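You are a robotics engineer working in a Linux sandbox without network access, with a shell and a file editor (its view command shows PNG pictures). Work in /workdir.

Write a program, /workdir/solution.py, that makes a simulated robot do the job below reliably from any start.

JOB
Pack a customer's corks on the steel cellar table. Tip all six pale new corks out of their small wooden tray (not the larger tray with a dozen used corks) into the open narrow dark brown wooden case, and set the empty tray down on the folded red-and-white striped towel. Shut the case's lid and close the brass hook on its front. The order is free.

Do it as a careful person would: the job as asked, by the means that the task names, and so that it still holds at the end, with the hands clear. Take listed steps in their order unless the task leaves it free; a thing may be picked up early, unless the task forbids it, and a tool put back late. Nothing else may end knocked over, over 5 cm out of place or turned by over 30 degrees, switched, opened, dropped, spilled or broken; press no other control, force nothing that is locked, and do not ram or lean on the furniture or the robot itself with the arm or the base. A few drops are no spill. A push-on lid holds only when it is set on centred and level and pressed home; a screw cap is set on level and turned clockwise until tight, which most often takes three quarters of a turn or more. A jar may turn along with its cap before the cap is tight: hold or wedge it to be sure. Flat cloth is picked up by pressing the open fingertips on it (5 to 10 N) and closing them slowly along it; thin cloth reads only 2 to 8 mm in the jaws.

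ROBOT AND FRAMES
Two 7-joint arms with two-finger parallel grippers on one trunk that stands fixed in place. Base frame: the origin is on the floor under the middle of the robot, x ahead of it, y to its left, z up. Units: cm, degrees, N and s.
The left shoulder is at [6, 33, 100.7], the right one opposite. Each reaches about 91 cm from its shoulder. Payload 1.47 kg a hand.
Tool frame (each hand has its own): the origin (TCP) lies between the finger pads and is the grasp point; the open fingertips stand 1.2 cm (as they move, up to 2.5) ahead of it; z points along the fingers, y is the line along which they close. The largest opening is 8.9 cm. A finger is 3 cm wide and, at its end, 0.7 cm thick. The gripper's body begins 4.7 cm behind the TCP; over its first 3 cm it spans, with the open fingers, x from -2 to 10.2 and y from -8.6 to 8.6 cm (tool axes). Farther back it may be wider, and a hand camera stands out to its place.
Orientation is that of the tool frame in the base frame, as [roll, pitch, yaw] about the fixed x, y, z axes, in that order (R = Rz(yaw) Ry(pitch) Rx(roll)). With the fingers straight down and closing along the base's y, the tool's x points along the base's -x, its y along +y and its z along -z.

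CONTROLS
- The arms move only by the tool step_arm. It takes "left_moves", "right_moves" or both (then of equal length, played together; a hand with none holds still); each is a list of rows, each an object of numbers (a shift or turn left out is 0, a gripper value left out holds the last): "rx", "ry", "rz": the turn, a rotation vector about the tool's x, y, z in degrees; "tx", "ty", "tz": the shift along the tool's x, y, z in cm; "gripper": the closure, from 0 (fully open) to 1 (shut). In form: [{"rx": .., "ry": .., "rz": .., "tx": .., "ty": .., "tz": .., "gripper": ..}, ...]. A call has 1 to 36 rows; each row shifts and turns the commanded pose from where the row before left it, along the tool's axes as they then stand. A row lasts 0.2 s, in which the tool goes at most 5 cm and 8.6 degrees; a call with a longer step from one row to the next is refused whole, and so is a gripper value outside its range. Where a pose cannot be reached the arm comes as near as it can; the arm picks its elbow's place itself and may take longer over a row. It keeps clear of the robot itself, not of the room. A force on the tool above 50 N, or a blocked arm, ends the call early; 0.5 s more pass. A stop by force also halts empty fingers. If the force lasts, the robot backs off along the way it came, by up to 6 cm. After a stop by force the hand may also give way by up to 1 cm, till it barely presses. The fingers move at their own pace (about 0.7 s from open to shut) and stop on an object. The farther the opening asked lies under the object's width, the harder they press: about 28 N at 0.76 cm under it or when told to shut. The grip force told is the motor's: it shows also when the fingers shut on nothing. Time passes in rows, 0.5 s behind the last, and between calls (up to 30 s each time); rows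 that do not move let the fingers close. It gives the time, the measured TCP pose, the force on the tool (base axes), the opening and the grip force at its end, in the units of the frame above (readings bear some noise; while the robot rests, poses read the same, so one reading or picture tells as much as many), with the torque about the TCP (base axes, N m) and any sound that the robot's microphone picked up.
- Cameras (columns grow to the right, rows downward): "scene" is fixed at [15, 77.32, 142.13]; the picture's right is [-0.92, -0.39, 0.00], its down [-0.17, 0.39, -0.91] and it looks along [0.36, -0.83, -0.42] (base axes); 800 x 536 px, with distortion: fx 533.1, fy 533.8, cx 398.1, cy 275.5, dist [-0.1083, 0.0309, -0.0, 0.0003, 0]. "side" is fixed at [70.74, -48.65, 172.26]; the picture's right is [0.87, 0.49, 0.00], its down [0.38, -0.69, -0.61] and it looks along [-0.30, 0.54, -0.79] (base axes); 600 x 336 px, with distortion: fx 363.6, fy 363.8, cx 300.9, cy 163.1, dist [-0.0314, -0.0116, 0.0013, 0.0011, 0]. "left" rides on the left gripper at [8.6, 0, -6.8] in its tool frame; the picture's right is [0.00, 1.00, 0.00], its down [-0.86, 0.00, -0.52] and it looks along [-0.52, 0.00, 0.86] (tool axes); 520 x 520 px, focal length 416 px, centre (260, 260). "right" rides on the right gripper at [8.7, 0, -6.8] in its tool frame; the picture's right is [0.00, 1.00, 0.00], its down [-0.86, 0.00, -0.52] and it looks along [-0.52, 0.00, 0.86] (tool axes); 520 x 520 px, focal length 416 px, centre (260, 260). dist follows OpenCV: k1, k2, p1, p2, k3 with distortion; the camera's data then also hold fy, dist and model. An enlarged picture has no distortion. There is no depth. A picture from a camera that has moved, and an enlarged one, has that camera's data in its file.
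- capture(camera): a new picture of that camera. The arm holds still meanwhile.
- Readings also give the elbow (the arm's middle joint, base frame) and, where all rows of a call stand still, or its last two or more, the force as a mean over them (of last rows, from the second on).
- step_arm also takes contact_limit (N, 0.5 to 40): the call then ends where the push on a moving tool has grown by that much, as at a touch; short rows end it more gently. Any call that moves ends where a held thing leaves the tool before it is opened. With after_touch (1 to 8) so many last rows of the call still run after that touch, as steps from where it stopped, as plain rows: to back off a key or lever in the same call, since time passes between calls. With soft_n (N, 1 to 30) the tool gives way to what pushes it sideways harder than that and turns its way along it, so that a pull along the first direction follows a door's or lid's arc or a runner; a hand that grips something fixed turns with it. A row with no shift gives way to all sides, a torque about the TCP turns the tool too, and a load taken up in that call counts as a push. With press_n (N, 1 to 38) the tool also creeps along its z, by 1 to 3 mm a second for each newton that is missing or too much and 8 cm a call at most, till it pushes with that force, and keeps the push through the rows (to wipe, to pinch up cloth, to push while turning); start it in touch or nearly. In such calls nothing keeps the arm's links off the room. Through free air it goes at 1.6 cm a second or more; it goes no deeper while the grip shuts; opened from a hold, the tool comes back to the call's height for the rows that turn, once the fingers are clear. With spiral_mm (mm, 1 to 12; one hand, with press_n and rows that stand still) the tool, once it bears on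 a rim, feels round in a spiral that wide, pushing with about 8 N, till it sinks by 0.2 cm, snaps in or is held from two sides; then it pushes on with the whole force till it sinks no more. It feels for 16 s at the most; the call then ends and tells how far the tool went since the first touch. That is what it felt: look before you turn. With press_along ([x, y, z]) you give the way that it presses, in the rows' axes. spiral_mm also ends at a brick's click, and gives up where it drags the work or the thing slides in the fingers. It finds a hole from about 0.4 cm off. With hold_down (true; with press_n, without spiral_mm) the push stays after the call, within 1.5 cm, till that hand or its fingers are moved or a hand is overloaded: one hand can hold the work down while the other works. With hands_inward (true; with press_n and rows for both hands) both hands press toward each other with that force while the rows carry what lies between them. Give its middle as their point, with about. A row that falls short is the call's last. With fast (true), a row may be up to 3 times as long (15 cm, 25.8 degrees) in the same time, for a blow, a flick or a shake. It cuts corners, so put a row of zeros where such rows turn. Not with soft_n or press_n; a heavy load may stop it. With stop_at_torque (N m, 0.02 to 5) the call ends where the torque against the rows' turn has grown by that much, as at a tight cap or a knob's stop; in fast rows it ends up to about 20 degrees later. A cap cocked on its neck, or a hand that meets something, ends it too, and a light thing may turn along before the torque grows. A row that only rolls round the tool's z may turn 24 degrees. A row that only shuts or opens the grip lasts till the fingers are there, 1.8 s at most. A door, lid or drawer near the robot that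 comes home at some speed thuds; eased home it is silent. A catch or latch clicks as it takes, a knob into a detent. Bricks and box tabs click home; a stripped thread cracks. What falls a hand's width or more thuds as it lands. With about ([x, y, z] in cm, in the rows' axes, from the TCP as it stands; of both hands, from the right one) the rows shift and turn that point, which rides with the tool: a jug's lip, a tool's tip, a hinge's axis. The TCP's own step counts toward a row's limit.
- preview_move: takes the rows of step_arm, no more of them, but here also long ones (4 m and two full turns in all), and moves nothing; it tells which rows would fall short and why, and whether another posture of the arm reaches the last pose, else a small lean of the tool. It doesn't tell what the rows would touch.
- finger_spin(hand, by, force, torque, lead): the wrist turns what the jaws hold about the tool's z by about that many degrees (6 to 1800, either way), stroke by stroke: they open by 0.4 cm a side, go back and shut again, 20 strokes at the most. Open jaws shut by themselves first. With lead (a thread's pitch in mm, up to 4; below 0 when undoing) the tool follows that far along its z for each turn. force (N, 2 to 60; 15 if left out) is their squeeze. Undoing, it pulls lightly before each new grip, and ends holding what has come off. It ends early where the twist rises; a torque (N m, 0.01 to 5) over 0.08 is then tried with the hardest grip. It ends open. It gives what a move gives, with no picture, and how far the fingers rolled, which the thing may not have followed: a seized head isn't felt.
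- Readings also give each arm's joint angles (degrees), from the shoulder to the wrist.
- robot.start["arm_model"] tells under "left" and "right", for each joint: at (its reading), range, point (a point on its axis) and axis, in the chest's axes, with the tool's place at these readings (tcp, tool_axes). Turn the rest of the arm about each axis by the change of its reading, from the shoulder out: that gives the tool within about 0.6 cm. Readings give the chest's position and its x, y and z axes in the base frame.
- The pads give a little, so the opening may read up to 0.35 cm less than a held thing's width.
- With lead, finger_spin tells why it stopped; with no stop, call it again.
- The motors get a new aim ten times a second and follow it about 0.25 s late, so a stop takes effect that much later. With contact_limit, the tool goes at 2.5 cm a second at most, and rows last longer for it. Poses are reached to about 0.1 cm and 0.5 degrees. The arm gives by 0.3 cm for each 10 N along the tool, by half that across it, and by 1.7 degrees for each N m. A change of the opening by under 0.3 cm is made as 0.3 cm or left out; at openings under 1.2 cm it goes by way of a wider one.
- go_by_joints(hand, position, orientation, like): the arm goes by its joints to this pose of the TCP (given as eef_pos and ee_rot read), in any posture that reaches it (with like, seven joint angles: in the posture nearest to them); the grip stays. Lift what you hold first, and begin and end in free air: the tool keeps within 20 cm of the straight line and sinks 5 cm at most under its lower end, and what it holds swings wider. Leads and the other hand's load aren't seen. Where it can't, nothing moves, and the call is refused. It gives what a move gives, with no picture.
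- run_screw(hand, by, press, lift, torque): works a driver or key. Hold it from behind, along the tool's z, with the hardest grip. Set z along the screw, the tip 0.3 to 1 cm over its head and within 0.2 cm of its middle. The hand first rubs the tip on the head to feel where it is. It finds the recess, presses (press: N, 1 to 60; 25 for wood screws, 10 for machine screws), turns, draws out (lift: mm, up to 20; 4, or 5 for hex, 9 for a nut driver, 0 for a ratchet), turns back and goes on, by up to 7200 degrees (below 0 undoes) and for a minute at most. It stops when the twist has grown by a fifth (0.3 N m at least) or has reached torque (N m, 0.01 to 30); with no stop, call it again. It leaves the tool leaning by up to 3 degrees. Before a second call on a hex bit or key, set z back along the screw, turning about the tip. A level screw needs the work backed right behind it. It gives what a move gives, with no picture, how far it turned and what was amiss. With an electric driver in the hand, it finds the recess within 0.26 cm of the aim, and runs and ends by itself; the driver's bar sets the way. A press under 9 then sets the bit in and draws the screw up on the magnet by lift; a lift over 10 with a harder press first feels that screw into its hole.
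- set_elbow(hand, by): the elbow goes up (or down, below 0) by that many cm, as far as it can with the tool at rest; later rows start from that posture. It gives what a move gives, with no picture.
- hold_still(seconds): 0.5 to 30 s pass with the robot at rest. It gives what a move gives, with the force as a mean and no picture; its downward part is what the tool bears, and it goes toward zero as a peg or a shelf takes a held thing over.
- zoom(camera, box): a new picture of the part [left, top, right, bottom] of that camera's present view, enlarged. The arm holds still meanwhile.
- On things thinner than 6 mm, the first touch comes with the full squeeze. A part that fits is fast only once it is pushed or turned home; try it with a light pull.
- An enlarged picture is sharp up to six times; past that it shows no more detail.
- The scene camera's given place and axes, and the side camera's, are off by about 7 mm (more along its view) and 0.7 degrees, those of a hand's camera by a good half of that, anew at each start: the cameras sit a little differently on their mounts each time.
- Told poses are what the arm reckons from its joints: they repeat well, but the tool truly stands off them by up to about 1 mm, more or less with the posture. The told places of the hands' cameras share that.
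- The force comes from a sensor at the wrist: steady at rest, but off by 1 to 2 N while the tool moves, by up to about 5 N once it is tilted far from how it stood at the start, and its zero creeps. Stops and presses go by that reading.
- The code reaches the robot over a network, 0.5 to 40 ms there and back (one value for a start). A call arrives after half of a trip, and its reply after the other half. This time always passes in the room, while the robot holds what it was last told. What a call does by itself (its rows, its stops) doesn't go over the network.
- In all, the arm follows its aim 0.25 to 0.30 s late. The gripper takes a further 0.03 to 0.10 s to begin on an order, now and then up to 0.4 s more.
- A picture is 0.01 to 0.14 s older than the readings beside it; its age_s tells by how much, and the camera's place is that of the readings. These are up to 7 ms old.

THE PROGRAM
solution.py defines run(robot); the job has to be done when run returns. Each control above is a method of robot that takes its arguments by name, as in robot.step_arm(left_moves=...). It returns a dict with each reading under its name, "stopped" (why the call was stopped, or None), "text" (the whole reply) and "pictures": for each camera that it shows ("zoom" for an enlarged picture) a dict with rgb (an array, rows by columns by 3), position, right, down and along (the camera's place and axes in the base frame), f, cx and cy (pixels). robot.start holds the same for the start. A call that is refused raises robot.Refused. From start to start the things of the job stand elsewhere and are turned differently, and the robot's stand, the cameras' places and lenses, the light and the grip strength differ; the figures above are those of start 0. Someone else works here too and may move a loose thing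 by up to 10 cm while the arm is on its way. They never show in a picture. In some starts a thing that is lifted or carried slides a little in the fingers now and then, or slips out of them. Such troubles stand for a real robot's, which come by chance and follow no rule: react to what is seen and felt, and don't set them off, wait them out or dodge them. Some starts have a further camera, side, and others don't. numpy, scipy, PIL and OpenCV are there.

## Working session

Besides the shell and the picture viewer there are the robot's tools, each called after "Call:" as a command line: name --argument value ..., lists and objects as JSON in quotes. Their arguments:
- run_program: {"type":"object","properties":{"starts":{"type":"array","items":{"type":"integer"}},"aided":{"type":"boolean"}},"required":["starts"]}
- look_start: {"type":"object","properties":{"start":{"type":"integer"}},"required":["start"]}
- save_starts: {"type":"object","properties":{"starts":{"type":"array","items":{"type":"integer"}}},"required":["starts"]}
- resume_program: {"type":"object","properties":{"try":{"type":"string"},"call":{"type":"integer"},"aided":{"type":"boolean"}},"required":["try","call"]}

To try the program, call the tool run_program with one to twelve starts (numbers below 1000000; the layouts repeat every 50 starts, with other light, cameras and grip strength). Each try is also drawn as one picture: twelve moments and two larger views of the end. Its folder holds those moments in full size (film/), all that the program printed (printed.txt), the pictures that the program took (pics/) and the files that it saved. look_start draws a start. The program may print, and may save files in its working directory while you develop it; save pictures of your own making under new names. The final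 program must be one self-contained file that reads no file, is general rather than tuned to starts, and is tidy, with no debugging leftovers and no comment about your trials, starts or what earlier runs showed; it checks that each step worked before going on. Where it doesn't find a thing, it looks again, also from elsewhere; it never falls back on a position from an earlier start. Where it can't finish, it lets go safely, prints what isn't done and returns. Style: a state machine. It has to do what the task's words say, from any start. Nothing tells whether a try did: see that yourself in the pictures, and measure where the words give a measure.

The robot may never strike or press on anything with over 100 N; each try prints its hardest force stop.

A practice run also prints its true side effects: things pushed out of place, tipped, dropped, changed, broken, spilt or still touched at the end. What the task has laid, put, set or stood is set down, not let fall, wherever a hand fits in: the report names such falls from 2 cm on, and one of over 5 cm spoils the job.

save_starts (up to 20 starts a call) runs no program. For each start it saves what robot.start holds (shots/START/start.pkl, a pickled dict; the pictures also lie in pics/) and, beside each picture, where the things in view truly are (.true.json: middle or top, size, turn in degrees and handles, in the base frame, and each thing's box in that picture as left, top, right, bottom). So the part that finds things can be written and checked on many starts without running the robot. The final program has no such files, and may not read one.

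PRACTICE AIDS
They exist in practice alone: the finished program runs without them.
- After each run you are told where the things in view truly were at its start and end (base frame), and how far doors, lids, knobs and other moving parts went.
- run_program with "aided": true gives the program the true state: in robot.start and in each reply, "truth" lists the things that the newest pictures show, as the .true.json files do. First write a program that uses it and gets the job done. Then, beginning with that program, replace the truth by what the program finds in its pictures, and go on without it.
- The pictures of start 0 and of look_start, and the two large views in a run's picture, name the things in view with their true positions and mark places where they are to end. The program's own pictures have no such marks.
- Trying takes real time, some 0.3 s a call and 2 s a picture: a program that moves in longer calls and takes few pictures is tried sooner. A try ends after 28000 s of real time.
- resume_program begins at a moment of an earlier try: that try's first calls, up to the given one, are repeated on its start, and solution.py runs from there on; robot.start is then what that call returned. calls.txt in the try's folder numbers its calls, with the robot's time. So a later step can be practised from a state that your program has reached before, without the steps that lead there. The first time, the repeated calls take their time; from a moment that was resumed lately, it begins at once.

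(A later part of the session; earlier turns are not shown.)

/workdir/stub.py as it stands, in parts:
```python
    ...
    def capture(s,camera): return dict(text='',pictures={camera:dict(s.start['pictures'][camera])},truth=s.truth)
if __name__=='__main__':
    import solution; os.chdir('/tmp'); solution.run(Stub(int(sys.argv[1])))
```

Call:
run_program --starts '[2,8,3,4,5,6,19,28]' --aided true

```text
start 2: the program ran to its end; ended at 101 s after 76 calls; force stops 0; side effects: none; picture: runs/011_start2/film.png
truly, at the start (base frame, cm): cork tray middle [65.3, -27.1, 89.1], turned 102.0 degrees; presentation case middle [53.4, -2.0, 91.7], turned -90.0 degrees; new cork middle [69.0, -30.9, 90.8], turned 52.0 degrees; new cork middle [68.0, -26.5, 90.8], turned 105.0 degrees; new cork middle [67.1, -22.1, 90.8], turned 158.0 degrees; new cork middle [63.5, -32.1, 90.8], turned 87.0 degrees; new cork middle [62.6, -27.7, 90.8], turned -176.0 degrees; new cork middle [61.6, -23.3, 90.8], turned -43.0 degrees; folded tea towel middle [53.4, 20.0, 88.8], turned 90.0 degrees; sommelier case lid middle [61.4, -2.1, 100.9], turned to 105.0 degrees (shut 0.0, open 105.0); sommelier case hook middle [46.9, -0.4, 92.6], turned to 70.0 degrees (shut 0.0, open 70.0); measuring jug middle [49.9, -43.0, 95.2], turned -90.0 degrees
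truly, at the end (base frame, cm): cork tray middle [63.8, -28.0, 89.1], turned 99.0 degrees; presentation case middle [53.5, -2.0, 91.7], turned -90.0 degrees; new cork middle [69.0, -31.4, 90.7], turned 88.0 degrees; new cork middle [68.7, -27.1, 91.0], turned 102.0 degrees; new cork middle [68.1, -24.0, 90.9], turned -176.0 degrees; new cork middle [64.1, -31.8, 89.7], turned 116.0 degrees; new cork middle [64.0, -25.7, 89.7], turned 130.0 degrees; new cork middle [63.9, -22.4, 90.3], turned -62.0 degrees; folded tea towel middle [53.2, 20.0, 88.8], turned 91.0 degrees; sommelier case lid middle [53.4, -2.1, 96.3], turned to -0.0 degrees (shut 0.0, open 105.0); sommelier case hook middle [46.9, -1.6, 94.1], turned to 0.0 degrees (shut 0.0, open 70.0); used cork middle [79.9, 16.0, 90.8], turned -22.0 degrees; used cork middle [79.9, 10.0, 90.8], turned -171.0 degrees; used cork middle [85.9, 16.0, 90.8], turned -12.0 degrees; used cork middle [79.9, 4.0, 90.8], turned -95.0 degrees; used cork middle [79.9, -2.0, 90.8], turned -48.0 degrees
truly, parts that move: sommelier case lid turns from 0 (shut) to 105 (open) degrees: 105 at the start, -0 to 105 on the way, -0 at the end; sommelier case hook turns from 0 (shut) to 70 (open) degrees: 70 at the start, -0 to 70 on the way, 0 at the end; cork mill rear roller turns from 0 (shut) to 360 (open) degrees: 0 at the start, 0 to 0 on the way, 0 at the end; cork mill drawer slides from 0 (shut) to 120 (open) mm: 0 at the start, 0 to 0 on the way, 0 at the end; cork mill crank turns from 0 (shut) to 360 (open) degrees: 0 at the start, 0 to 0 on the way, 0 at the end
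STOP stopped in row 5 (right hand): the held thing left the tool; the commanded pose is now the measured one
None right at [ 59.71 -30.52 101.55] err [ 0.01  0.07 -5.65] 0.4 q [54.3, 21.0, -61.9, 94.1, 19.3, 76.1, -112.8] F [-0.1, 0.0, 0.0] t 16.1
lift16 16.1  inhand [  1.7   0.7 -10.4] tilt 0 vs 0 w 0.0
offered 24.7  inhand [ 15.4 -26.  -10.4] tilt 0 vs 0 w 0.0
take_far 28.1  inhand [ 15.4 -26.  -10.3] tilt 0 vs 0 w 0.0
take_near 29.7  inhand [ 15.4 -26.  -10.4] tilt 0 vs 0 w 0.0
taken 34.0  inhand [ 15.6 -26.  -10.2] tilt 0 vs 0 w 0.0
watch 40.3  inhand [ 15.6 -26.  -10.2] tilt 0 vs 0 w 0.0
pour15 42.1  inhand [ 16.5 -28.5  -6. ] tilt 0 vs 15 w 0.0
pour45 45.1  inhand [ 18.4 -28.4   0.4] tilt 0 vs 45 w 0.0
pour90 49.3  inhand [ 12.3 -32.1  -1.1] tilt 0 vs 90 w 0.0
pour115 51.9  inhand [ 13.4 -32.2  -1. ] tilt 0 vs 115 w 0.0
poured 56.3  inhand [ 16.5 -32.1 -11. ] tilt 0 vs 0 w 0.0
poured 56.3  inhand [ 16.5 -32.1 -11. ] tilt 0 vs 0 w 0.0
over_towel 59.1  inhand [ 10.4 -47.9 -10.4] tilt 0 vs 0 w 0.0
low_towel 60.5  inhand [ 10.5 -48.   -3.3] tilt 0 vs 0 w 0.0
corks [[15.6, -29.4, 2.7], [15.3, -25.1, 3.0], [14.7, -22.0, 2.9], [10.7, -29.8, 1.7], [10.6, -23.7, 1.7], [10.5, -20.4, 2.3]]
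lid -0.0 hook 0.0

start 8: the program ran to its end; ended at 101 s after 75 calls; force stops 0; side effects: none; picture: runs/011_start8/film.png
truly, at the start (base frame, cm): cork tray middle [59.8, -35.7, 89.1], turned -2.0 degrees; presentation case middle [45.4, -7.0, 91.7], turned -90.0 degrees; new cork middle [55.2, -38.3, 90.8], turned -52.0 degrees; new cork middle [59.7, -38.5, 90.8], turned 1.0 degrees; new cork middle [64.2, -38.6, 90.8], turned 54.0 degrees; new cork middle [55.4, -32.7, 90.8], turned -17.0 degrees; new cork middle [59.9, -32.9, 90.8], turned 80.0 degrees; new cork middle [64.4, -33.0, 90.8], turned -147.0 degrees; folded tea towel middle [45.4, 15.0, 88.8], turned 90.0 degrees; sommelier case lid middle [53.4, -7.1, 100.9], turned to 105.0 degrees (shut 0.0, open 105.0); sommelier case hook middle [38.9, -5.4, 92.6], turned to 70.0 degrees (shut 0.0, open 70.0); measuring jug middle [41.9, -47.9, 95.2], turned -90.0 degrees
truly, at the end (base frame, cm): cork tray middle [45.5, 15.0, 90.8], turned 90.0 degrees; presentation case middle [45.4, -7.1, 91.7], turned -90.0 degrees; new cork middle [47.4, -5.1, 90.9], turned -169.0 degrees; new cork middle [44.5, -13.4, 89.8], turned 68.0 degrees; new cork middle [47.4, -2.5, 89.8], turned 92.0 degrees; new cork middle [48.6, -10.9, 89.8], turned -1.0 degrees; new cork middle [47.9, -1.0, 91.7], turned -88.0 degrees; new cork middle [46.7, 0.3, 89.8], turned 92.0 degrees; folded tea towel middle [45.4, 15.0, 88.8], turned 90.0 degrees; sommelier case lid middle [45.3, -7.2, 96.3], turned to -0.0 degrees (shut 0.0, open 105.0); sommelier case hook middle [38.9, -6.7, 94.1], turned to 0.0 degrees (shut 0.0, open 70.0); used cork middle [71.9, 11.0, 90.8], turned -22.0 degrees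; used cork middle [71.9, 5.0, 90.8], turned -171.0 degrees; used cork middle [77.9, 11.0, 90.8], turned -12.0 degrees; used cork middle [71.9, -1.0, 90.8], turned -95.0 degrees; used cork middle [71.9, -7.0, 90.8], turned -48.0 degrees
truly, parts that move: sommelier case lid turns from 0 (shut) to 105 (open) degrees: 105 at the start, -0 to 105 on the way, -0 at the end; sommelier case hook turns from 0 (shut) to 70 (open) degrees: 70 at the start, -0 to 70 on the way, 0 at the end; cork mill front roller turns from 0 (shut) to 360 (open) degrees: 0 at the start, 0 to 0 on the way, 0 at the end; cork mill rear roller turns from 0 (shut) to 360 (open) degrees: 0 at the start, 0 to 0 on the way, 0 at the end; cork mill drawer slides from 0 (shut) to 120 (open) mm: 0 at the start, 0 to 0 on the way, 0 at the end; cork mill crank turns from 0 (shut) to 360 (open) degrees: 0 at the start, 0 to 0 on the way, 0 at the end
taken 34.5  inhand [-0.  -0.1 -0.4] tilt 1 vs 0 w 0.59
watch 40.6  inhand [-0.1 -0.1 -0.4] tilt 1 vs 0 w 0.59
pour45 45.4  inhand [-0.  -0.1 -0.4] tilt 46 vs 45 w 0.59
thud left at [4.3510e+01 5.0000e-02 1.0959e+02] err [ 0.05  0.06 -0.05] 0.2 q [19.9, -6.8, -5.3, 134.6, 94.8, 78.2, -36.5] F [0.0, 0.4, -2.4] t 49.6
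thud left at [ 47.76   3.1  108.18] err [-0.07 -0.01  0.01] 0.2 q [17.2, 1.2, -8.8, 135.2, 104.8, 87.0, -23.4] F [0.3, 0.7, -2.3] t 52.1
poured 56.6  inhand [-0.1 -0.1 -0.4] tilt 1 vs 0 w 0.59
poured 56.6  inhand [-0.1 -0.1 -0.4] tilt 1 vs 0 w 0.59
over_towel 59.4  inhand [-0.  -0.1 -0.4] tilt 1 vs 0 w 0.59
low_towel 60.8  inhand [ 0.  -0.1 -0.4] tilt 1 vs 0 w 0.59
corks [[1.9, 2.1, 2.9], [-1.0, -6.2, 1.8], [2.1, 4.7, 1.8], [3.1, -3.8, 1.8], [2.5, 6.1, 3.7], [1.4, 7.4, 1.8]]
right [38.39, -14.49, 98.08] err [0.04 0.01 0.05] w 3.19 3.27 F [-0.3, -0.3, 0.4] [29.6, -40.7, 7.9, 162.1, -37.0, 30.2, -25.1] thud None
lid -0.0 hook 0.0

start 3: the program ran to its end; ended at 102 s after 75 calls; force stops 1, the hardest at 50 N; side effects: cork tray tipped; picture: runs/011_start3/film.png
truly, at the start (base frame, cm): cork tray middle [64.8, -32.0, 89.1], turned 7.0 degrees; presentation case middle [59.0, -8.5, 91.7], turned -90.0 degrees; new cork middle [60.7, -35.4, 90.8], turned -42.0 degrees; new cork middle [65.2, -34.8, 90.8], turned 10.0 degrees; new cork middle [69.6, -34.2, 90.8], turned 63.0 degrees; new cork middle [60.0, -29.8, 90.8], turned -7.0 degrees; new cork middle [64.4, -29.2, 90.8], turned 89.0 degrees; new cork middle [68.9, -28.6, 90.8], turned -138.0 degrees; folded tea towel middle [55.2, 16.5, 88.8], turned -108.0 degrees; sommelier case lid middle [67.0, -8.6, 100.9], turned to 105.0 degrees (shut 0.0, open 105.0); sommelier case hook middle [52.5, -6.9, 92.6], turned to 70.0 degrees (shut 0.0, open 70.0)
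truly, at the end (base frame, cm): cork tray middle [57.5, -11.0, 95.3], turned 97.0 degrees; presentation case middle [60.0, -8.6, 91.7], turned -88.0 degrees; new cork middle [63.8, -12.9, 90.9], turned 97.0 degrees; new cork middle [63.5, -5.2, 90.9], turned 93.0 degrees; new cork middle [63.4, -2.3, 90.9], turned 23.0 degrees; new cork middle [63.7, -10.0, 90.9], turned 94.0 degrees; new cork middle [63.6, -7.6, 90.9], turned -50.0 degrees; new cork middle [60.9, -10.3, 92.0], turned 166.0 degrees; folded tea towel middle [55.1, 16.5, 88.8], turned -108.0 degrees; sommelier case lid middle [60.7, -8.6, 98.4], turned to 21.9 degrees (shut 0.0, open 105.0); sommelier case hook middle [53.5, -8.3, 94.1], turned to 0.0 degrees (shut 0.0, open 70.0); used cork middle [85.5, 9.5, 90.8], turned -22.0 degrees; used cork middle [85.5, -8.5, 90.8], turned -48.0 degrees; used cork middle [85.5, -2.5, 90.8], turned -95.0 degrees
truly, parts that move: sommelier case lid turns from 0 (shut) to 105 (open) degrees: 105 at the start, 17.7 to 105 on the way, 21.9 at the end; sommelier case hook turns from 0 (shut) to 70 (open) degrees: 70 at the start, -0 to 70 on the way, 0 at the end; cork mill rear roller turns from 0 (shut) to 360 (open) degrees: 0 at the start, 0 to 0 on the way, 0 at the end; cork mill drawer slides from 0 (shut) to 120 (open) mm: 0 at the start, 0 to 0 on the way, 0 at the end; cork mill crank turns from 0 (shut) to 360 (open) degrees: 0 at the start, 0 to 0 on the way, 0 at the end
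offered 25.7  inhand [ 0.  -0.1 -1.2] tilt 3 vs 0 w 0.62
take_far 29.1  inhand [ 0.  -0.  -1.2] tilt 3 vs 0 w 0.62
take_near 30.7  inhand [ 0.  -0.1 -1.2] tilt 3 vs 0 w 0.62
taken 34.8  inhand [ 0.1  0.2 -3.5] tilt 19 vs 0 w 0.0
watch 40.7  inhand [ 1.6  0.1 -5.3] tilt 50 vs 0 w 0.0
pour15 42.5  inhand [ 6.5 -0.8 -3.1] tilt 50 vs 15 w 0.0
pour45 45.7  inhand [ 8.1 -0.7 -2.2] tilt 50 vs 45 w 0.0
pour90 49.9  inhand [ 8.6 -2.6 -1.5] tilt 50 vs 90 w 0.0
pour115 52.5  inhand [ 9.8 -2.9 -0.6] tilt 50 vs 115 w 0.0
poured 56.9  inhand [ 3.6 -5.8 -5.6] tilt 50 vs 0 w 0.0
poured 56.9  inhand [ 3.6 -5.8 -5.6] tilt 50 vs 0 w 0.0
over_towel 59.4  inhand [  1.3 -25.   -5.5] tilt 50 vs 0 w 0.0
low_towel 60.8  inhand [  1.3 -24.9   2.1] tilt 50 vs 0 w 0.0
corks [[3.7, -6.1, 2.9], [2.4, 0.2, 3.7], [1.9, 4.3, 3.8], [2.3, -2.6, 3.7], [-0.6, 0.4, 6.6], [-0.5, 4.3, 5.0]]
right [52.42, -16.01, 101.62] err [ 0.02 -0.01  0.41] w 2.69 2.51 F [-3.4, 0.3, 7.4] [122.0, 65.6, -111.2, 136.6, 73.8, 48.2, -114.3] None None
right [52.14, -15.8, 101.28] err [0.19 0.2  3.25] w 3.28 3.27 F [-5.0, -0.5, 2.5] [123.2, 67.0, -110.5, 138.2, 76.6, 46.4, -115.3] None stopped in row 13 (right hand): the force on the tool passed its limit at 50 N (the readings are from after the stop); the commanded pose is now the measured one
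lid_shut 86.4   tray MOVED [56.9, -7.6, 95.0] 96.0 50  case MOVED [59.8, -8.4, 91.7] -88.0 0
hooked 100.5   tray MOVED [57.5, -11.0, 95.3] 97.0 52
lid 21.9 hook 0.0

start 4: the program ran to its end; ended at 103 s after 76 calls; force stops 0; side effects: none; picture: runs/011_start4/film.png
truly, at the start (base frame, cm): cork tray middle [59.2, -30.5, 89.1], turned 90.0 degrees; presentation case middle [63.4, -7.0, 91.7], turned -90.0 degrees; new cork middle [62.0, -35.0, 90.8], turned 40.0 degrees; new cork middle [62.0, -30.5, 90.8], turned 93.0 degrees; new cork middle [62.0, -26.0, 90.8], turned 146.0 degrees; new cork middle [56.4, -35.0, 90.8], turned 75.0 degrees; new cork middle [56.4, -30.5, 90.8], turned 172.0 degrees; new cork middle [56.4, -26.0, 90.8], turned -55.0 degrees; folded tea towel middle [63.4, 15.0, 88.8], turned 90.0 degrees; sommelier case lid middle [71.4, -7.0, 100.9], turned to 105.0 degrees (shut 0.0, open 105.0); sommelier case hook middle [56.9, -5.4, 92.6], turned to 70.0 degrees (shut 0.0, open 70.0)
truly, at the end (base frame, cm): cork tray middle [59.1, -30.6, 89.1], turned 90.0 degrees; presentation case middle [63.4, -7.0, 91.7], turned -90.0 degrees; new cork middle [61.9, -35.1, 90.8], turned 40.0 degrees; new cork middle [61.9, -30.6, 90.8], turned 93.0 degrees; new cork middle [62.0, -26.1, 90.8], turned 146.0 degrees; new cork middle [56.3, -35.1, 90.8], turned 75.0 degrees; new cork middle [56.6, -30.6, 90.8], turned 172.0 degrees; new cork middle [56.3, -26.2, 90.8], turned -55.0 degrees; folded tea towel middle [63.5, 15.0, 88.8], turned 90.0 degrees; sommelier case lid middle [63.3, -7.1, 96.3], turned to -0.0 degrees (shut 0.0, open 105.0); sommelier case hook middle [56.9, -6.6, 94.1], turned to 0.0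 degrees (shut 0.0, open 70.0); used cork middle [89.9, 11.0, 90.8], turned -22.0 degrees; used cork middle [89.9, 5.0, 90.8], turned -171.0 degrees; used cork middle [95.9, 11.0, 90.8], turned -12.0 degrees; used cork middle [89.9, -1.0, 90.8], turned -95.0 degrees; used cork middle [89.9, -7.0, 90.8], turned -48.0 degrees
truly, parts that move: sommelier case lid turns from 0 (shut) to 105 (open) degrees: 105 at the start, -0 to 105 on the way, -0 at the end; sommelier case hook turns from 0 (shut) to 70 (open) degrees: 70 at the start, -0 to 70 on the way, 0 at the end; cork mill front roller turns from 0 (shut) to 360 (open) degrees: 0 at the start, 0 to 0 on the way, 0 at the end; cork mill drawer slides from 0 (shut) to 120 (open) mm: 0 at the start, 0 to 0 on the way, 0 at the end; cork mill rear roller turns from 0 (shut) to 360 (open) degrees: 0 at the start, 0 to 0 on the way, 0 at the end; cork mill crank turns from 0 (shut) to 360 (open) degrees: 0 at the start, 0 to 0 on the way, 0 at the end
lift2 16.1  inhand [ 0.1  0.1 -2.2] tilt 0 vs 0 w 0.23
STOP stopped in row 1 (right hand): the held thing left the tool; the commanded pose is now the measured one
None right at [ 53.03 -32.76  93.46] err [ 3.000e-02 -1.000e-02 -1.374e+01] 0.4 q [27.1, 2.3, -27.2, 120.1, 1.6, 57.8, -90.8] F [0.2, 0.0, -0.1] t 16.6
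lift16 16.6  inhand [ 0.1  0.1 -2.3] tilt 0 vs 0 w 0.0
offered 25.6  inhand [  4.  -23.6 -10.5] tilt 0 vs 0 w 0.0
take_far 29.0  inhand [  4.  -23.6 -10.5] tilt 0 vs 0 w 0.0
take_near 30.6  inhand [  4.  -23.6 -10.5] tilt 0 vs 0 w 0.0
taken 34.7  inhand [  4.  -23.6 -10.6] tilt 0 vs 0 w 0.0
watch 40.8  inhand [  4.  -23.6 -10.5] tilt 0 vs 0 w 0.0
pour15 42.6  inhand [  3.  -24.   -9.5] tilt 0 vs 15 w 0.0
pour45 45.6  inhand [  8.1 -24.   -9.5] tilt 0 vs 45 w 0.0
pour90 49.8  inhand [ 12.9 -23.5 -13.1] tilt 0 vs 90 w 0.0
pour115 52.4  inhand [ 19.  -22.8 -11.2] tilt 0 vs 115 w 0.0
poured 56.8  inhand [  1.9 -29.6 -11. ] tilt 0 vs 0 w 0.0
poured 56.8  inhand [  1.9 -29.6 -11. ] tilt 0 vs 0 w 0.0
over_towel 59.7  inhand [ -4.2 -45.7 -10.5] tilt 0 vs 0 w 0.0
low_towel 61.0  inhand [ -4.4 -45.6  -3.2] tilt 0 vs 0 w 0.0
corks [[-1.5, -28.1, 2.8], [-1.5, -23.6, 2.8], [-1.4, -19.1, 2.8], [-7.1, -28.1, 2.8], [-6.8, -23.6, 2.8], [-7.1, -19.2, 2.8]]
right [56.44, -14.53, 98.0] err [ 0.09 -0.03 -0.03] w 3.2 3.27 F [0.9, 0.3, 0.8] [40.4, -5.5, -19.7, 134.3, -50.0, 19.0, -26.5] thud None
lid -0.0 hook 0.0

start 5: the program ran to its end; ended at 103 s after 75 calls; force stops 0; side effects: none; picture: runs/011_start5/film.png
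truly, at the start (base frame, cm): cork tray middle [56.0, -24.2, 89.1], turned 169.0 degrees; presentation case middle [58.8, -2.0, 91.7], turned -90.0 degrees; new cork middle [61.0, -22.3, 90.8], turned 119.0 degrees; new cork middle [56.5, -21.5, 90.8], turned 172.0 degrees; new cork middle [52.1, -20.6, 90.8], turned -135.0 degrees; new cork middle [59.9, -27.8, 90.8], turned 154.0 degrees; new cork middle [55.5, -26.9, 90.8], turned -110.0 degrees; new cork middle [51.0, -26.1, 90.8], turned 24.0 degrees; folded tea towel middle [64.0, 22.2, 88.8], turned -178.0 degrees; sommelier case lid middle [66.8, -2.1, 100.9], turned to 105.0 degrees (shut 0.0, open 105.0); sommelier case hook middle [52.3, -0.4, 92.6], turned to 70.0 degrees (shut 0.0, open 70.0)
truly, at the end (base frame, cm): cork tray middle [64.0, 22.1, 90.8], turned -90.0 degrees; presentation case middle [58.8, -2.1, 91.7], turned -90.0 degrees; new cork middle [60.8, 8.4, 89.8], turned -88.0 degrees; new cork middle [59.5, 3.9, 90.8], turned -17.0 degrees; new cork middle [60.2, 1.0, 92.0], turned -140.0 degrees; new cork middle [59.7, 6.0, 89.8], turned -88.0 degrees; new cork middle [60.7, 2.1, 89.8], turned 108.0 degrees; new cork middle [61.1, -2.3, 89.8], turned -104.0 degrees; folded tea towel middle [64.0, 22.2, 88.8], turned -178.0 degrees; sommelier case lid middle [58.8, -2.2, 96.3], turned to -0.0 degrees (shut 0.0, open 105.0); sommelier case hook middle [52.3, -1.7, 94.1], turned to 0.0 degrees (shut 0.0, open 70.0); used cork middle [85.3, 16.0, 90.8], turned -22.0 degrees; used cork middle [85.3, 10.0, 90.8], turned -171.0 degrees; used cork middle [91.3, 16.0, 90.8], turned -12.0 degrees; used cork middle [85.3, 4.0, 90.8], turned -95.0 degrees; used cork middle [91.3, 10.0, 90.8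], turned -50.0 degrees
truly, parts that move: sommelier case lid turns from 0 (shut) to 105 (open) degrees: 105 at the start, -0 to 105 on the way, -0 at the end; sommelier case hook turns from 0 (shut) to 70 (open) degrees: 70 at the start, -0 to 70 on the way, 0 at the end; cork mill front roller turns from 0 (shut) to 360 (open) degrees: 0 at the start, 0 to 0 on the way, 0 at the end; cork mill drawer slides from 0 (shut) to 120 (open) mm: 0 at the start, 0 to 0 on the way, 0 at the end
offered 27.0  inhand [ 0.1 -0.  -0.5] tilt 1 vs 0 w 0.6
take_far 30.5  inhand [ 0.1  0.  -0.5] tilt 1 vs 0 w 0.6
take_near 32.1  inhand [ 0.1  0.  -0.5] tilt 1 vs 0 w 0.6
taken 36.3  inhand [ 0.   0.1 -0.5] tilt 1 vs 0 w 0.6
watch 42.8  inhand [-0.1  0.1 -0.6] tilt 1 vs 0 w 0.6
pour15 44.6  inhand [-0.   0.1 -0.5] tilt 16 vs 15 w 0.6
pour45 47.7  inhand [-0.1  0.1 -0.6] tilt 46 vs 45 w 0.6
thud left at [ 56.77   5.03 109.6 ] err [-0.09  0.04 -0.04] 0.3 q [16.0, 15.5, -13.4, 108.5, 91.0, 89.6, -32.2] F [0.7, 1.8, -2.9] t 51.9
pour90 51.9  inhand [ 0.  -0.2 -0.6] tilt 90 vs 90 w 0.6
thud left at [ 61.32   7.99 108.14] err [ 0.09 -0.12 -0.03] 0.4 q [13.7, 23.8, -15.7, 106.8, 103.1, 96.2, -14.7] F [0.9, 1.8, -3.1] t 54.6
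pour115 54.6  inhand [ 0.1 -0.1 -0.5] tilt 115 vs 115 w 0.6
poured 59.0  inhand [ 0.  -0.  -1.3] tilt 5 vs 0 w 0.6
poured 59.0  inhand [ 0.  -0.  -1.3] tilt 5 vs 0 w 0.6
over_towel 62.3  inhand [-0.1  0.  -1.5] tilt 8 vs 0 w 0.64
low_towel 63.7  inhand [-0.  -0.1 -1.1] tilt 4 vs 0 w 0.6
corks [[2.0, 10.5, 1.8], [0.9, 6.0, 3.0], [1.3, 3.2, 4.1], [1.0, 8.1, 1.8], [1.9, 4.2, 1.8], [2.3, -0.1, 1.8]]
lid -0.0 hook 0.0

start 6: the program ran to its end; ended at 101 s after 75 calls; force stops 0; side effects: none; picture: runs/011_start6/film.png
truly, at the start (base frame, cm): cork tray middle [51.4, -25.0, 89.1], turned 86.0 degrees; presentation case middle [52.1, -2.0, 91.7], turned -90.0 degrees; new cork middle [53.9, -29.7, 90.8], turned 36.0 degrees; new cork middle [54.2, -25.2, 90.8], turned 89.0 degrees; new cork middle [54.5, -20.7, 90.8], turned 142.0 degrees; new cork middle [48.3, -29.3, 90.8], turned 71.0 degrees; new cork middle [48.6, -24.8, 90.8], turned 168.0 degrees; new cork middle [48.9, -20.3, 90.8], turned -59.0 degrees; folded tea towel middle [61.1, 22.2, 88.8], turned -79.0 degrees; sommelier case lid middle [60.1, -2.1, 100.9], turned to 105.0 degrees (shut 0.0, open 105.0); sommelier case hook middle [45.6, -0.4, 92.6], turned to 70.0 degrees (shut 0.0, open 70.0); measuring jug middle [48.6, -43.0, 95.2], turned -90.0 degrees
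truly, at the end (base frame, cm): cork tray middle [61.1, 22.3, 90.7], turned -90.0 degrees; presentation case middle [52.1, -2.1, 91.7], turned -89.0 degrees; new cork middle [50.8, 7.1, 89.8], turned 19.0 degrees; new cork middle [48.5, 4.8, 89.9], turned -179.0 degrees; new cork middle [52.9, 8.1, 91.0], turned -54.0 degrees; new cork middle [54.0, 3.5, 89.8], turned -80.0 degrees; new cork middle [54.3, 1.2, 89.8], turned 100.0 degrees; new cork middle [55.8, -1.0, 90.9], turned 84.0 degrees; folded tea towel middle [61.1, 22.2, 88.8], turned -79.0 degrees; sommelier case lid middle [52.1, -2.2, 96.3], turned to -0.0 degrees (shut 0.0, open 105.0); sommelier case hook middle [45.6, -1.7, 94.1], turned to 0.0 degrees (shut 0.0, open 70.0); used cork middle [78.6, 16.0, 90.8], turned -22.0 degrees; used cork middle [78.6, 10.0, 90.8], turned -171.0 degrees; used cork middle [84.6, 16.0, 90.8], turned -12.0 degrees; used cork middle [78.6, 4.0, 90.8], turned -95.0 degrees; used cork middle [84.6, 10.0, 90.8], turned -50.0 degrees
truly, parts that move: sommelier case lid turns from 0 (shut) to 105 (open) degrees: 105 at the start, -0 to 105 on the way, -0 at the end; sommelier case hook turns from 0 (shut) to 70 (open) degrees: 70 at the start, -0 to 70 on the way, 0 at the end; cork mill front roller turns from 0 (shut) to 360 (open) degrees: 0 at the start, 0 to 0 on the way, 0 at the end; cork mill drawer slides from 0 (shut) to 120 (open) mm: 0 at the start, 0 to 0 on the way, 0 at the end
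thud, thud left at [ 41.93   2.06 107.6 ] err [0.1  0.04 0.05] 0.5 q [48.2, -8.2, -33.0, 128.3, 70.9, 75.3, -69.7] F [-0.4, -1.4, -1.2] t 45.3
corks [[-1.2, 9.2, 1.8], [-3.6, 6.9, 1.9], [0.8, 10.3, 3.0], [1.9, 5.7, 1.8], [2.2, 3.3, 1.8], [3.6, 1.1, 2.9]]
lid -0.0 hook 0.0

start 19: the program ran to its end; ended at 102 s after 75 calls; force stops 0; side effects: none; picture: runs/011_start19/film.png
truly, at the start (base frame, cm): cork tray middle [45.8, -24.0, 89.1], turned -180.0 degrees; presentation case middle [45.8, -2.0, 91.7], turned -90.0 degrees; new cork middle [50.3, -21.2, 90.8], turned 130.0 degrees; new cork middle [45.8, -21.2, 90.8], turned -177.0 degrees; new cork middle [41.3, -21.2, 90.8], turned -124.0 degrees; new cork middle [50.3, -26.8, 90.8], turned 165.0 degrees; new cork middle [45.8, -26.8, 90.8], turned -99.0 degrees; new cork middle [41.3, -26.8, 90.8], turned 35.0 degrees; folded tea towel middle [54.4, 22.6, 88.8], turned -114.0 degrees; sommelier case lid middle [53.8, -2.1, 100.9], turned to 105.0 degrees (shut 0.0, open 105.0); sommelier case hook middle [39.3, -0.4, 92.6], turned to 70.0 degrees (shut 0.0, open 70.0); measuring jug middle [42.3, -42.9, 95.2], turned -90.0 degrees
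truly, at the end (base frame, cm): cork tray middle [54.4, 22.4, 90.8], turned -90.0 degrees; presentation case middle [45.8, -2.1, 91.7], turned -90.0 degrees; new cork middle [46.1, 7.0, 91.6], turned -69.0 degrees; new cork middle [48.1, 3.8, 90.6], turned -66.0 degrees; new cork middle [45.1, 4.1, 89.8], turned 135.0 degrees; new cork middle [46.7, 8.5, 89.8], turned 90.0 degrees; new cork middle [48.0, 1.4, 89.8], turned -74.0 degrees; new cork middle [48.5, -0.6, 91.1], turned 91.0 degrees; folded tea towel middle [54.4, 22.6, 88.8], turned -114.0 degrees; sommelier case lid middle [45.8, -2.1, 96.3], turned to -0.0 degrees (shut 0.0, open 105.0); sommelier case hook middle [39.3, -1.6, 94.1], turned to 0.0 degrees (shut 0.0, open 70.0); used cork middle [72.3, 16.0, 90.8], turned -22.0 degrees; used cork middle [72.3, 10.0, 90.8], turned -171.0 degrees; used cork middle [78.3, 16.0, 90.8], turned -12.0 degrees; used cork middle [72.3, 4.0, 90.8], turned -95.0 degrees; used cork middle [78.3, 10.0, 90.8], turned -50.0 degrees
truly, parts that move: sommelier case lid turns from 0 (shut) to 105 (open) degrees: 105 at the start, -0 to 105 on the way, -0 at the end; sommelier case hook turns from 0 (shut) to 70 (open) degrees: 70 at the start, -0 to 70 on the way, 0 at the end; cork mill front roller turns from 0 (shut) to 360 (open) degrees: 0 at the start, 0 to 0 on the way, 0 at the end; cork mill drawer slides from 0 (shut) to 120 (open) mm: 0 at the start, 0 to 0 on the way, 0 at the end
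thud, thud left at [ 35.5    2.03 107.57] err [-0.03  0.01  0.02] 0.4 q [50.8, -22.6, -29.8, 140.7, 68.2, 66.0, -67.0] F [0.0, 0.2, -1.7] t 45.3
thud, thud left at [ 48.19   8.14 108.11] err [-0.04  0.03 -0.06] 0.2 q [48.5, 2.1, -48.8, 135.5, 99.7, 94.1, -22.5] F [-0.2, 0.2, -1.7] t 52.1
corks [[0.3, 9.1, 3.6], [2.3, 5.9, 2.6], [-0.7, 6.2, 1.8], [0.9, 10.6, 1.8], [2.2, 3.5, 1.8], [2.6, 1.5, 3.1]]
lid -0.0 hook 0.0

start 28: the program ran to its end; ended at 104 s after 75 calls; force stops 0; side effects: cork tray tipped; picture: runs/011_start28/film.png
truly, at the start (base frame, cm): cork tray middle [59.0, -33.8, 89.1], turned -180.0 degrees; presentation case middle [50.8, -12.2, 91.7], turned -80.0 degrees; new cork middle [63.5, -31.0, 90.8], turned 130.0 degrees; new cork middle [59.0, -31.0, 90.8], turned -177.0 degrees; new cork middle [54.5, -31.0, 90.8], turned -124.0 degrees; new cork middle [63.5, -36.6, 90.8], turned 165.0 degrees; new cork middle [59.0, -36.6, 90.8], turned -99.0 degrees; new cork middle [54.5, -36.6, 90.8], turned 35.0 degrees; folded tea towel middle [63.0, 14.3, 88.8], turned 94.0 degrees; sommelier case lid middle [58.7, -10.9, 100.9], turned to 105.0 degrees (shut 0.0, open 105.0); sommelier case hook middle [44.1, -11.7, 92.6], turned to 70.0 degrees (shut 0.0, open 70.0)
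truly, at the end (base frame, cm): cork tray middle [50.3, -13.7, 94.1], turned -78.0 degrees; presentation case middle [50.9, -12.4, 91.7], turned -80.0 degrees; new cork middle [52.3, -7.4, 93.1], turned -3.0 degrees; new cork middle [53.1, -12.0, 92.0], turned -68.0 degrees; new cork middle [51.1, -14.0, 94.4], turned 12.0 degrees; new cork middle [52.9, -9.6, 93.2], turned -81.0 degrees; new cork middle [53.5, -14.3, 91.9], turned 167.0 degrees; new cork middle [54.1, -16.9, 91.9], turned 74.0 degrees; folded tea towel middle [62.8, 14.4, 88.8], turned 95.0 degrees; sommelier case lid middle [51.5, -12.3, 98.4], turned to 21.7 degrees (shut 0.0, open 105.0); sommelier case hook middle [44.3, -13.0, 94.1], turned to 0.0 degrees (shut 0.0, open 70.0); used cork middle [85.5, 6.2, 90.8], turned -22.0 degrees; used cork middle [85.5, 0.2, 90.8], turned -171.0 degrees; used cork middle [91.5, 6.2, 90.8], turned -12.0 degrees; used cork middle [85.5, -5.8, 90.8], turned -95.0 degrees; used cork middle [91.5, 0.2, 90.8], turned -50.0 degrees
truly, parts that move: sommelier case lid turns from 0 (shut) to 105 (open) degrees: 105 at the start, 15.3 to 105 on the way, 21.7 at the end; sommelier case hook turns from 0 (shut) to 70 (open) degrees: 70 at the start, -0 to 70 on the way, 0 at the end; cork mill front roller turns from 0 (shut) to 360 (open) degrees: 0 at the start, 0 to 0 on the way, 0 at the end; cork mill drawer slides from 0 (shut) to 120 (open) mm: 0 at the start, 0 to 0 on the way, 0 at the end; cork mill rear roller turns from 0 (shut) to 360 (open) degrees: 0 at the start, 0 to 0 on the way, 0 at the end; cork mill crank turns from 0 (shut) to 360 (open) degrees: 0 at the start, 0 to 0 on the way, 0 at the end
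offered 25.9  inhand [-0.  -0.2 -1.1] tilt 3 vs 0 w 0.6
take_far 29.3  inhand [-0.  -0.1 -1.1] tilt 3 vs 0 w 0.6
take_near 30.9  inhand [-0.1 -0.1 -1.1] tilt 3 vs 0 w 0.6
taken 34.7  inhand [ 1.1 -0.2 -5.4] tilt 45 vs 0 w 0.0
watch 40.6  inhand [ 1.2 -0.3 -5.5] tilt 45 vs 0 w 0.0
pour15 42.8  inhand [ 7.1 -0.9 -3.2] tilt 45 vs 15 w 0.0
pour45 45.8  inhand [ 8.8 -1.1 -1.9] tilt 45 vs 45 w 0.0
pour90 49.9  inhand [ 9.  -2.9 -0.7] tilt 45 vs 90 w 0.0
pour115 52.5  inhand [ 9.8 -3.4 -0.1] tilt 45 vs 115 w 0.0
poured 56.9  inhand [ 4.3 -6.1 -5.9] tilt 45 vs 0 w 0.0
poured 56.9  inhand [ 4.3 -6.1 -5.9] tilt 45 vs 0 w 0.0
over_towel 61.0  inhand [-14.1 -26.7  -5.8] tilt 45 vs 0 w 0.0
low_towel 62.4  inhand [-14.1 -26.8   1.8] tilt 45 vs 0 w 0.0
corks [[1.2, 5.9, 5.5], [2.6, 2.0, 4.4], [-0.7, 0.3, 5.9], [2.5, 4.3, 4.3], [2.4, -0.4, 4.1], [2.4, -3.9, 4.1]]
right [45.43, -20.71, 100.19] err [0.27 0.1  2.16] w 3.64 3.27 F [-6.1, -2.6, 27.0] [16.4, -35.9, -0.5, 162.1, -22.1, 11.7, -63.9] None None
None right at [ 42.57 -20.73 106.18] err [ 0.14 -0.02 -2.01] 2.7 q [23.6, -47.1, -2.8, 156.6, -17.2, 31.6, -67.5] F [0.1, 0.6, 0.4] t 89.3
lid_shut 89.3   tray MOVED [49.8, -12.4, 93.7] -81.0 40
hooked 102.8   tray MOVED [50.3, -13.7, 94.1] -78.0 46
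lid 21.7 hook 0.0
```

```bash
cd /workdir && cat > lg.py <<'E'
import pickle,cv2,numpy as np,sys
def load(run):
    d=pickle.load(open(f'/workdir/runs/{run}/log.pkl','rb'))
    for e in d['log']: e['pic']['rgb']=cv2.imdecode(e['pic']['jpg'],1)
    return d
def sheet(ims,cols,scale,out='/workdir/v/a.png'):
    o=[]
    for name,im in ims:
        im=cv2.resize(im[:,:,::-1],None,fx=scale,fy=scale,interpolation=cv2.INTER_AREA if scale<1 else cv2.INTER_CUBIC).copy()
        cv2.putText(im,name,(3,14),0,.45,(0,255,0),1);o.append(im)
    h=max(i.shape[0] for i in o);w=max(i.shape[1] for i in o)
    M=np.zeros(((len(o)+cols-1)//cols*h,cols*w,3),np.uint8)
    for k,i in enumerate(o): M[k//cols*h:k//cols*h+i.shape[0],k%cols*w:k%cols*w+i.shape[1]]=i
    cv2.imwrite(out,M)
if __name__=='__main__':
    ims=[]
    for a in sys.argv[3:]:
        run,tags=a.split(':');d=load(run)
        for i,e in enumerate(d['log']):
            if e['tag'] in tags.split(',') or str(i) in tags.split(','): ims.append((f"{run[-8:]} {i} {e['tag']} {e['cam'][0]}",e['pic']['rgb']))
    sheet(ims,int(sys.argv[1]),float(sys.argv[2]))
E
python3 lg.py 4 0.7 011_start4:gripped,lift2 011_start2:lift2,lift16 011_start3:lift16,offered,take_near,watch 011_start5:pour115,poured,over_towel
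python3 - <<'E'
import lg
for r in('011_start4','011_start2','011_start3','011_start6'):
    d=lg.load(r)
    print(r,[(e['tag'],e['read']['right_width'],e['read']['right_gripper_force'],e['read']['right_force'][2]) for e in d['log'] if e['tag'] in('close','gripped','lift2','lift16','offered')])
E
```

```text
011_start4 [('close', 1.58, 0.0, 0.2), ('gripped', 0.59, 22.0, 0.0), ('lift2', 0.23, 1.9, -0.2), ('lift16', 0.0, 18.0, -0.1), ('offered', 0.0, 17.6, -0.1)]
011_start2 [('close', 1.59, 0.0, 0.3), ('gripped', 0.61, 20.8, 0.0), ('lift2', 0.61, 20.7, -1.2), ('lift16', 0.0, 17.1, 0.0), ('offered', 0.0, 17.2, 0.0)]
011_start3 [('close', 1.6, 0.1, 0.0), ('gripped', 0.59, 27.0, 0.1), ('lift2', 0.59, 28.0, -1.8), ('lift16', 0.59, 27.4, -1.9), ('offered', 0.62, 28.0, -1.8)]
011_start6 [('close', 1.6, 0.0, -0.3), ('gripped', 0.6, 27.5, 0.2), ('lift2', 0.6, 27.1, -2.3), ('lift16', 0.6, 27.5, -2.4), ('offered', 0.6, 27.6, -2.4)]
```

View /workdir/v/a.png

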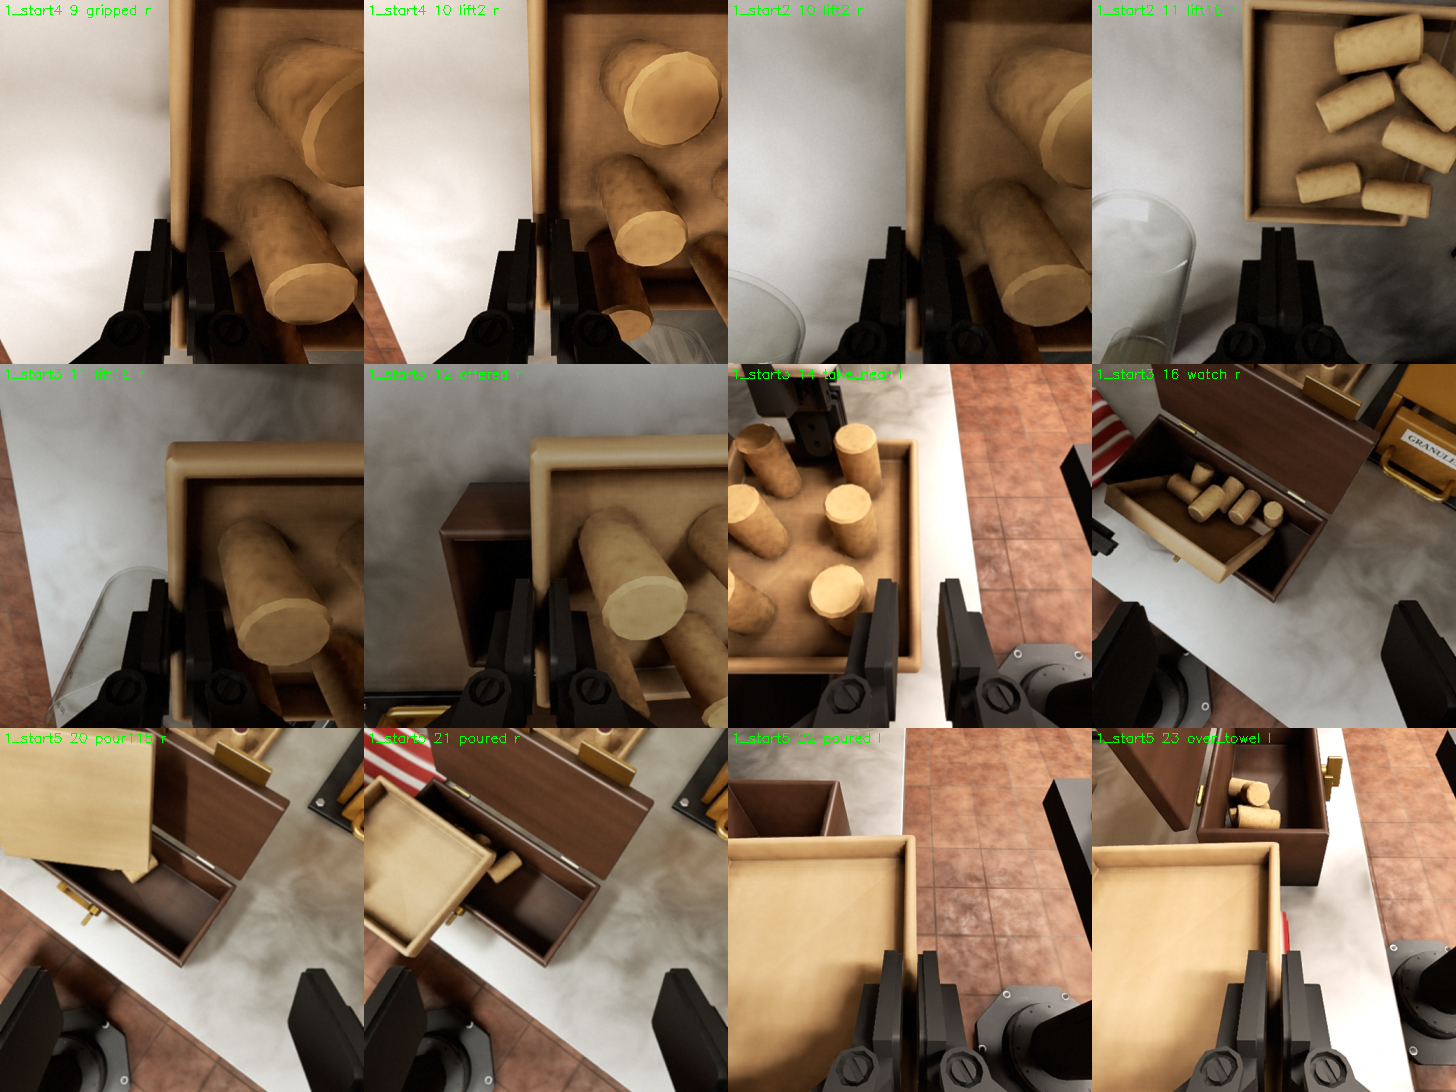

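```bash
cd /workdir && python3 - <<'E'
import lg,glob,os
for r in sorted(glob.glob('runs/011_*')):
    d=lg.load(os.path.basename(r))
    print(r,[(e['tag'][:7],e['read']['right_gripper_force'],e['read']['left_gripper_force']) for e in d['log'] if e['tag'] in('survey_shut','gripped','lift2','taken','pour115')])
E
cat runs/011_start4/calls.txt | sed -n 15,26p
```

```text
runs/011_start19 [('survey_', 0.0, 20.3), ('survey_', 16.9, 20.0), ('gripped', 25.4, 20.6), ('lift2', 25.5, 20.1), ('taken', 0.1, 25.6), ('pour115', 0.0, 25.8)]
runs/011_start2 [('survey_', 0.1, 15.2), ('survey_', 17.4, 15.5), ('gripped', 20.8, 15.3), ('lift2', 20.7, 15.9), ('taken', 0.1, 17.3), ('pour115', 0.0, 16.7)]
runs/011_start28 [('survey_', 0.2, 22.8), ('survey_', 22.6, 22.6), ('gripped', 27.0, 22.8), ('lift2', 27.2, 22.7), ('taken', 0.2, 22.8), ('pour115', 0.1, 22.6)]
runs/011_start3 [('survey_', 0.1, 19.0), ('survey_', 22.6, 19.6), ('gripped', 27.0, 19.4), ('lift2', 28.0, 19.6), ('taken', 0.1, 21.9), ('pour115', 0.0, 22.7)]
runs/011_start4 [('survey_', 0.0, 17.9), ('survey_', 15.9, 18.4), ('gripped', 22.0, 17.7), ('lift2', 1.9, 18.0), ('taken', 0.0, 18.4), ('pour115', 0.0, 18.2)]
runs/011_start5 [('survey_', 0.0, 22.7), ('survey_', 22.3, 22.7), ('gripped', 27.4, 22.3), ('lift2', 27.7, 22.8), ('taken', 0.1, 27.2), ('pour115', 0.1, 27.1)]
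runs/011_start6 [('survey_', 0.1, 22.5), ('survey_', 22.7, 22.5), ('gripped', 27.5, 22.7), ('lift2', 27.1, 23.2), ('taken', 0.1, 27.6), ('pour115', 0.0, 28.1)]
runs/011_start8 [('survey_', 0.0, 17.2), ('survey_', 17.0, 16.8), ('gripped', 20.9, 17.2), ('lift2', 20.8, 16.8), ('taken', 0.0, 20.8), ('pour115', 0.0, 21.1)]
15 11.3 s step_arm
16 11.3 s capture
17 14.0 s step_arm
18 14.9 s step_arm
19 15.0 s capture
20 16.1 s step_arm
21 16.2 s capture
22 16.6 s step_arm
23 16.7 s capture
24 24.5 s step_arm
25 25.6 s step_arm
26 25.6 s capture
```

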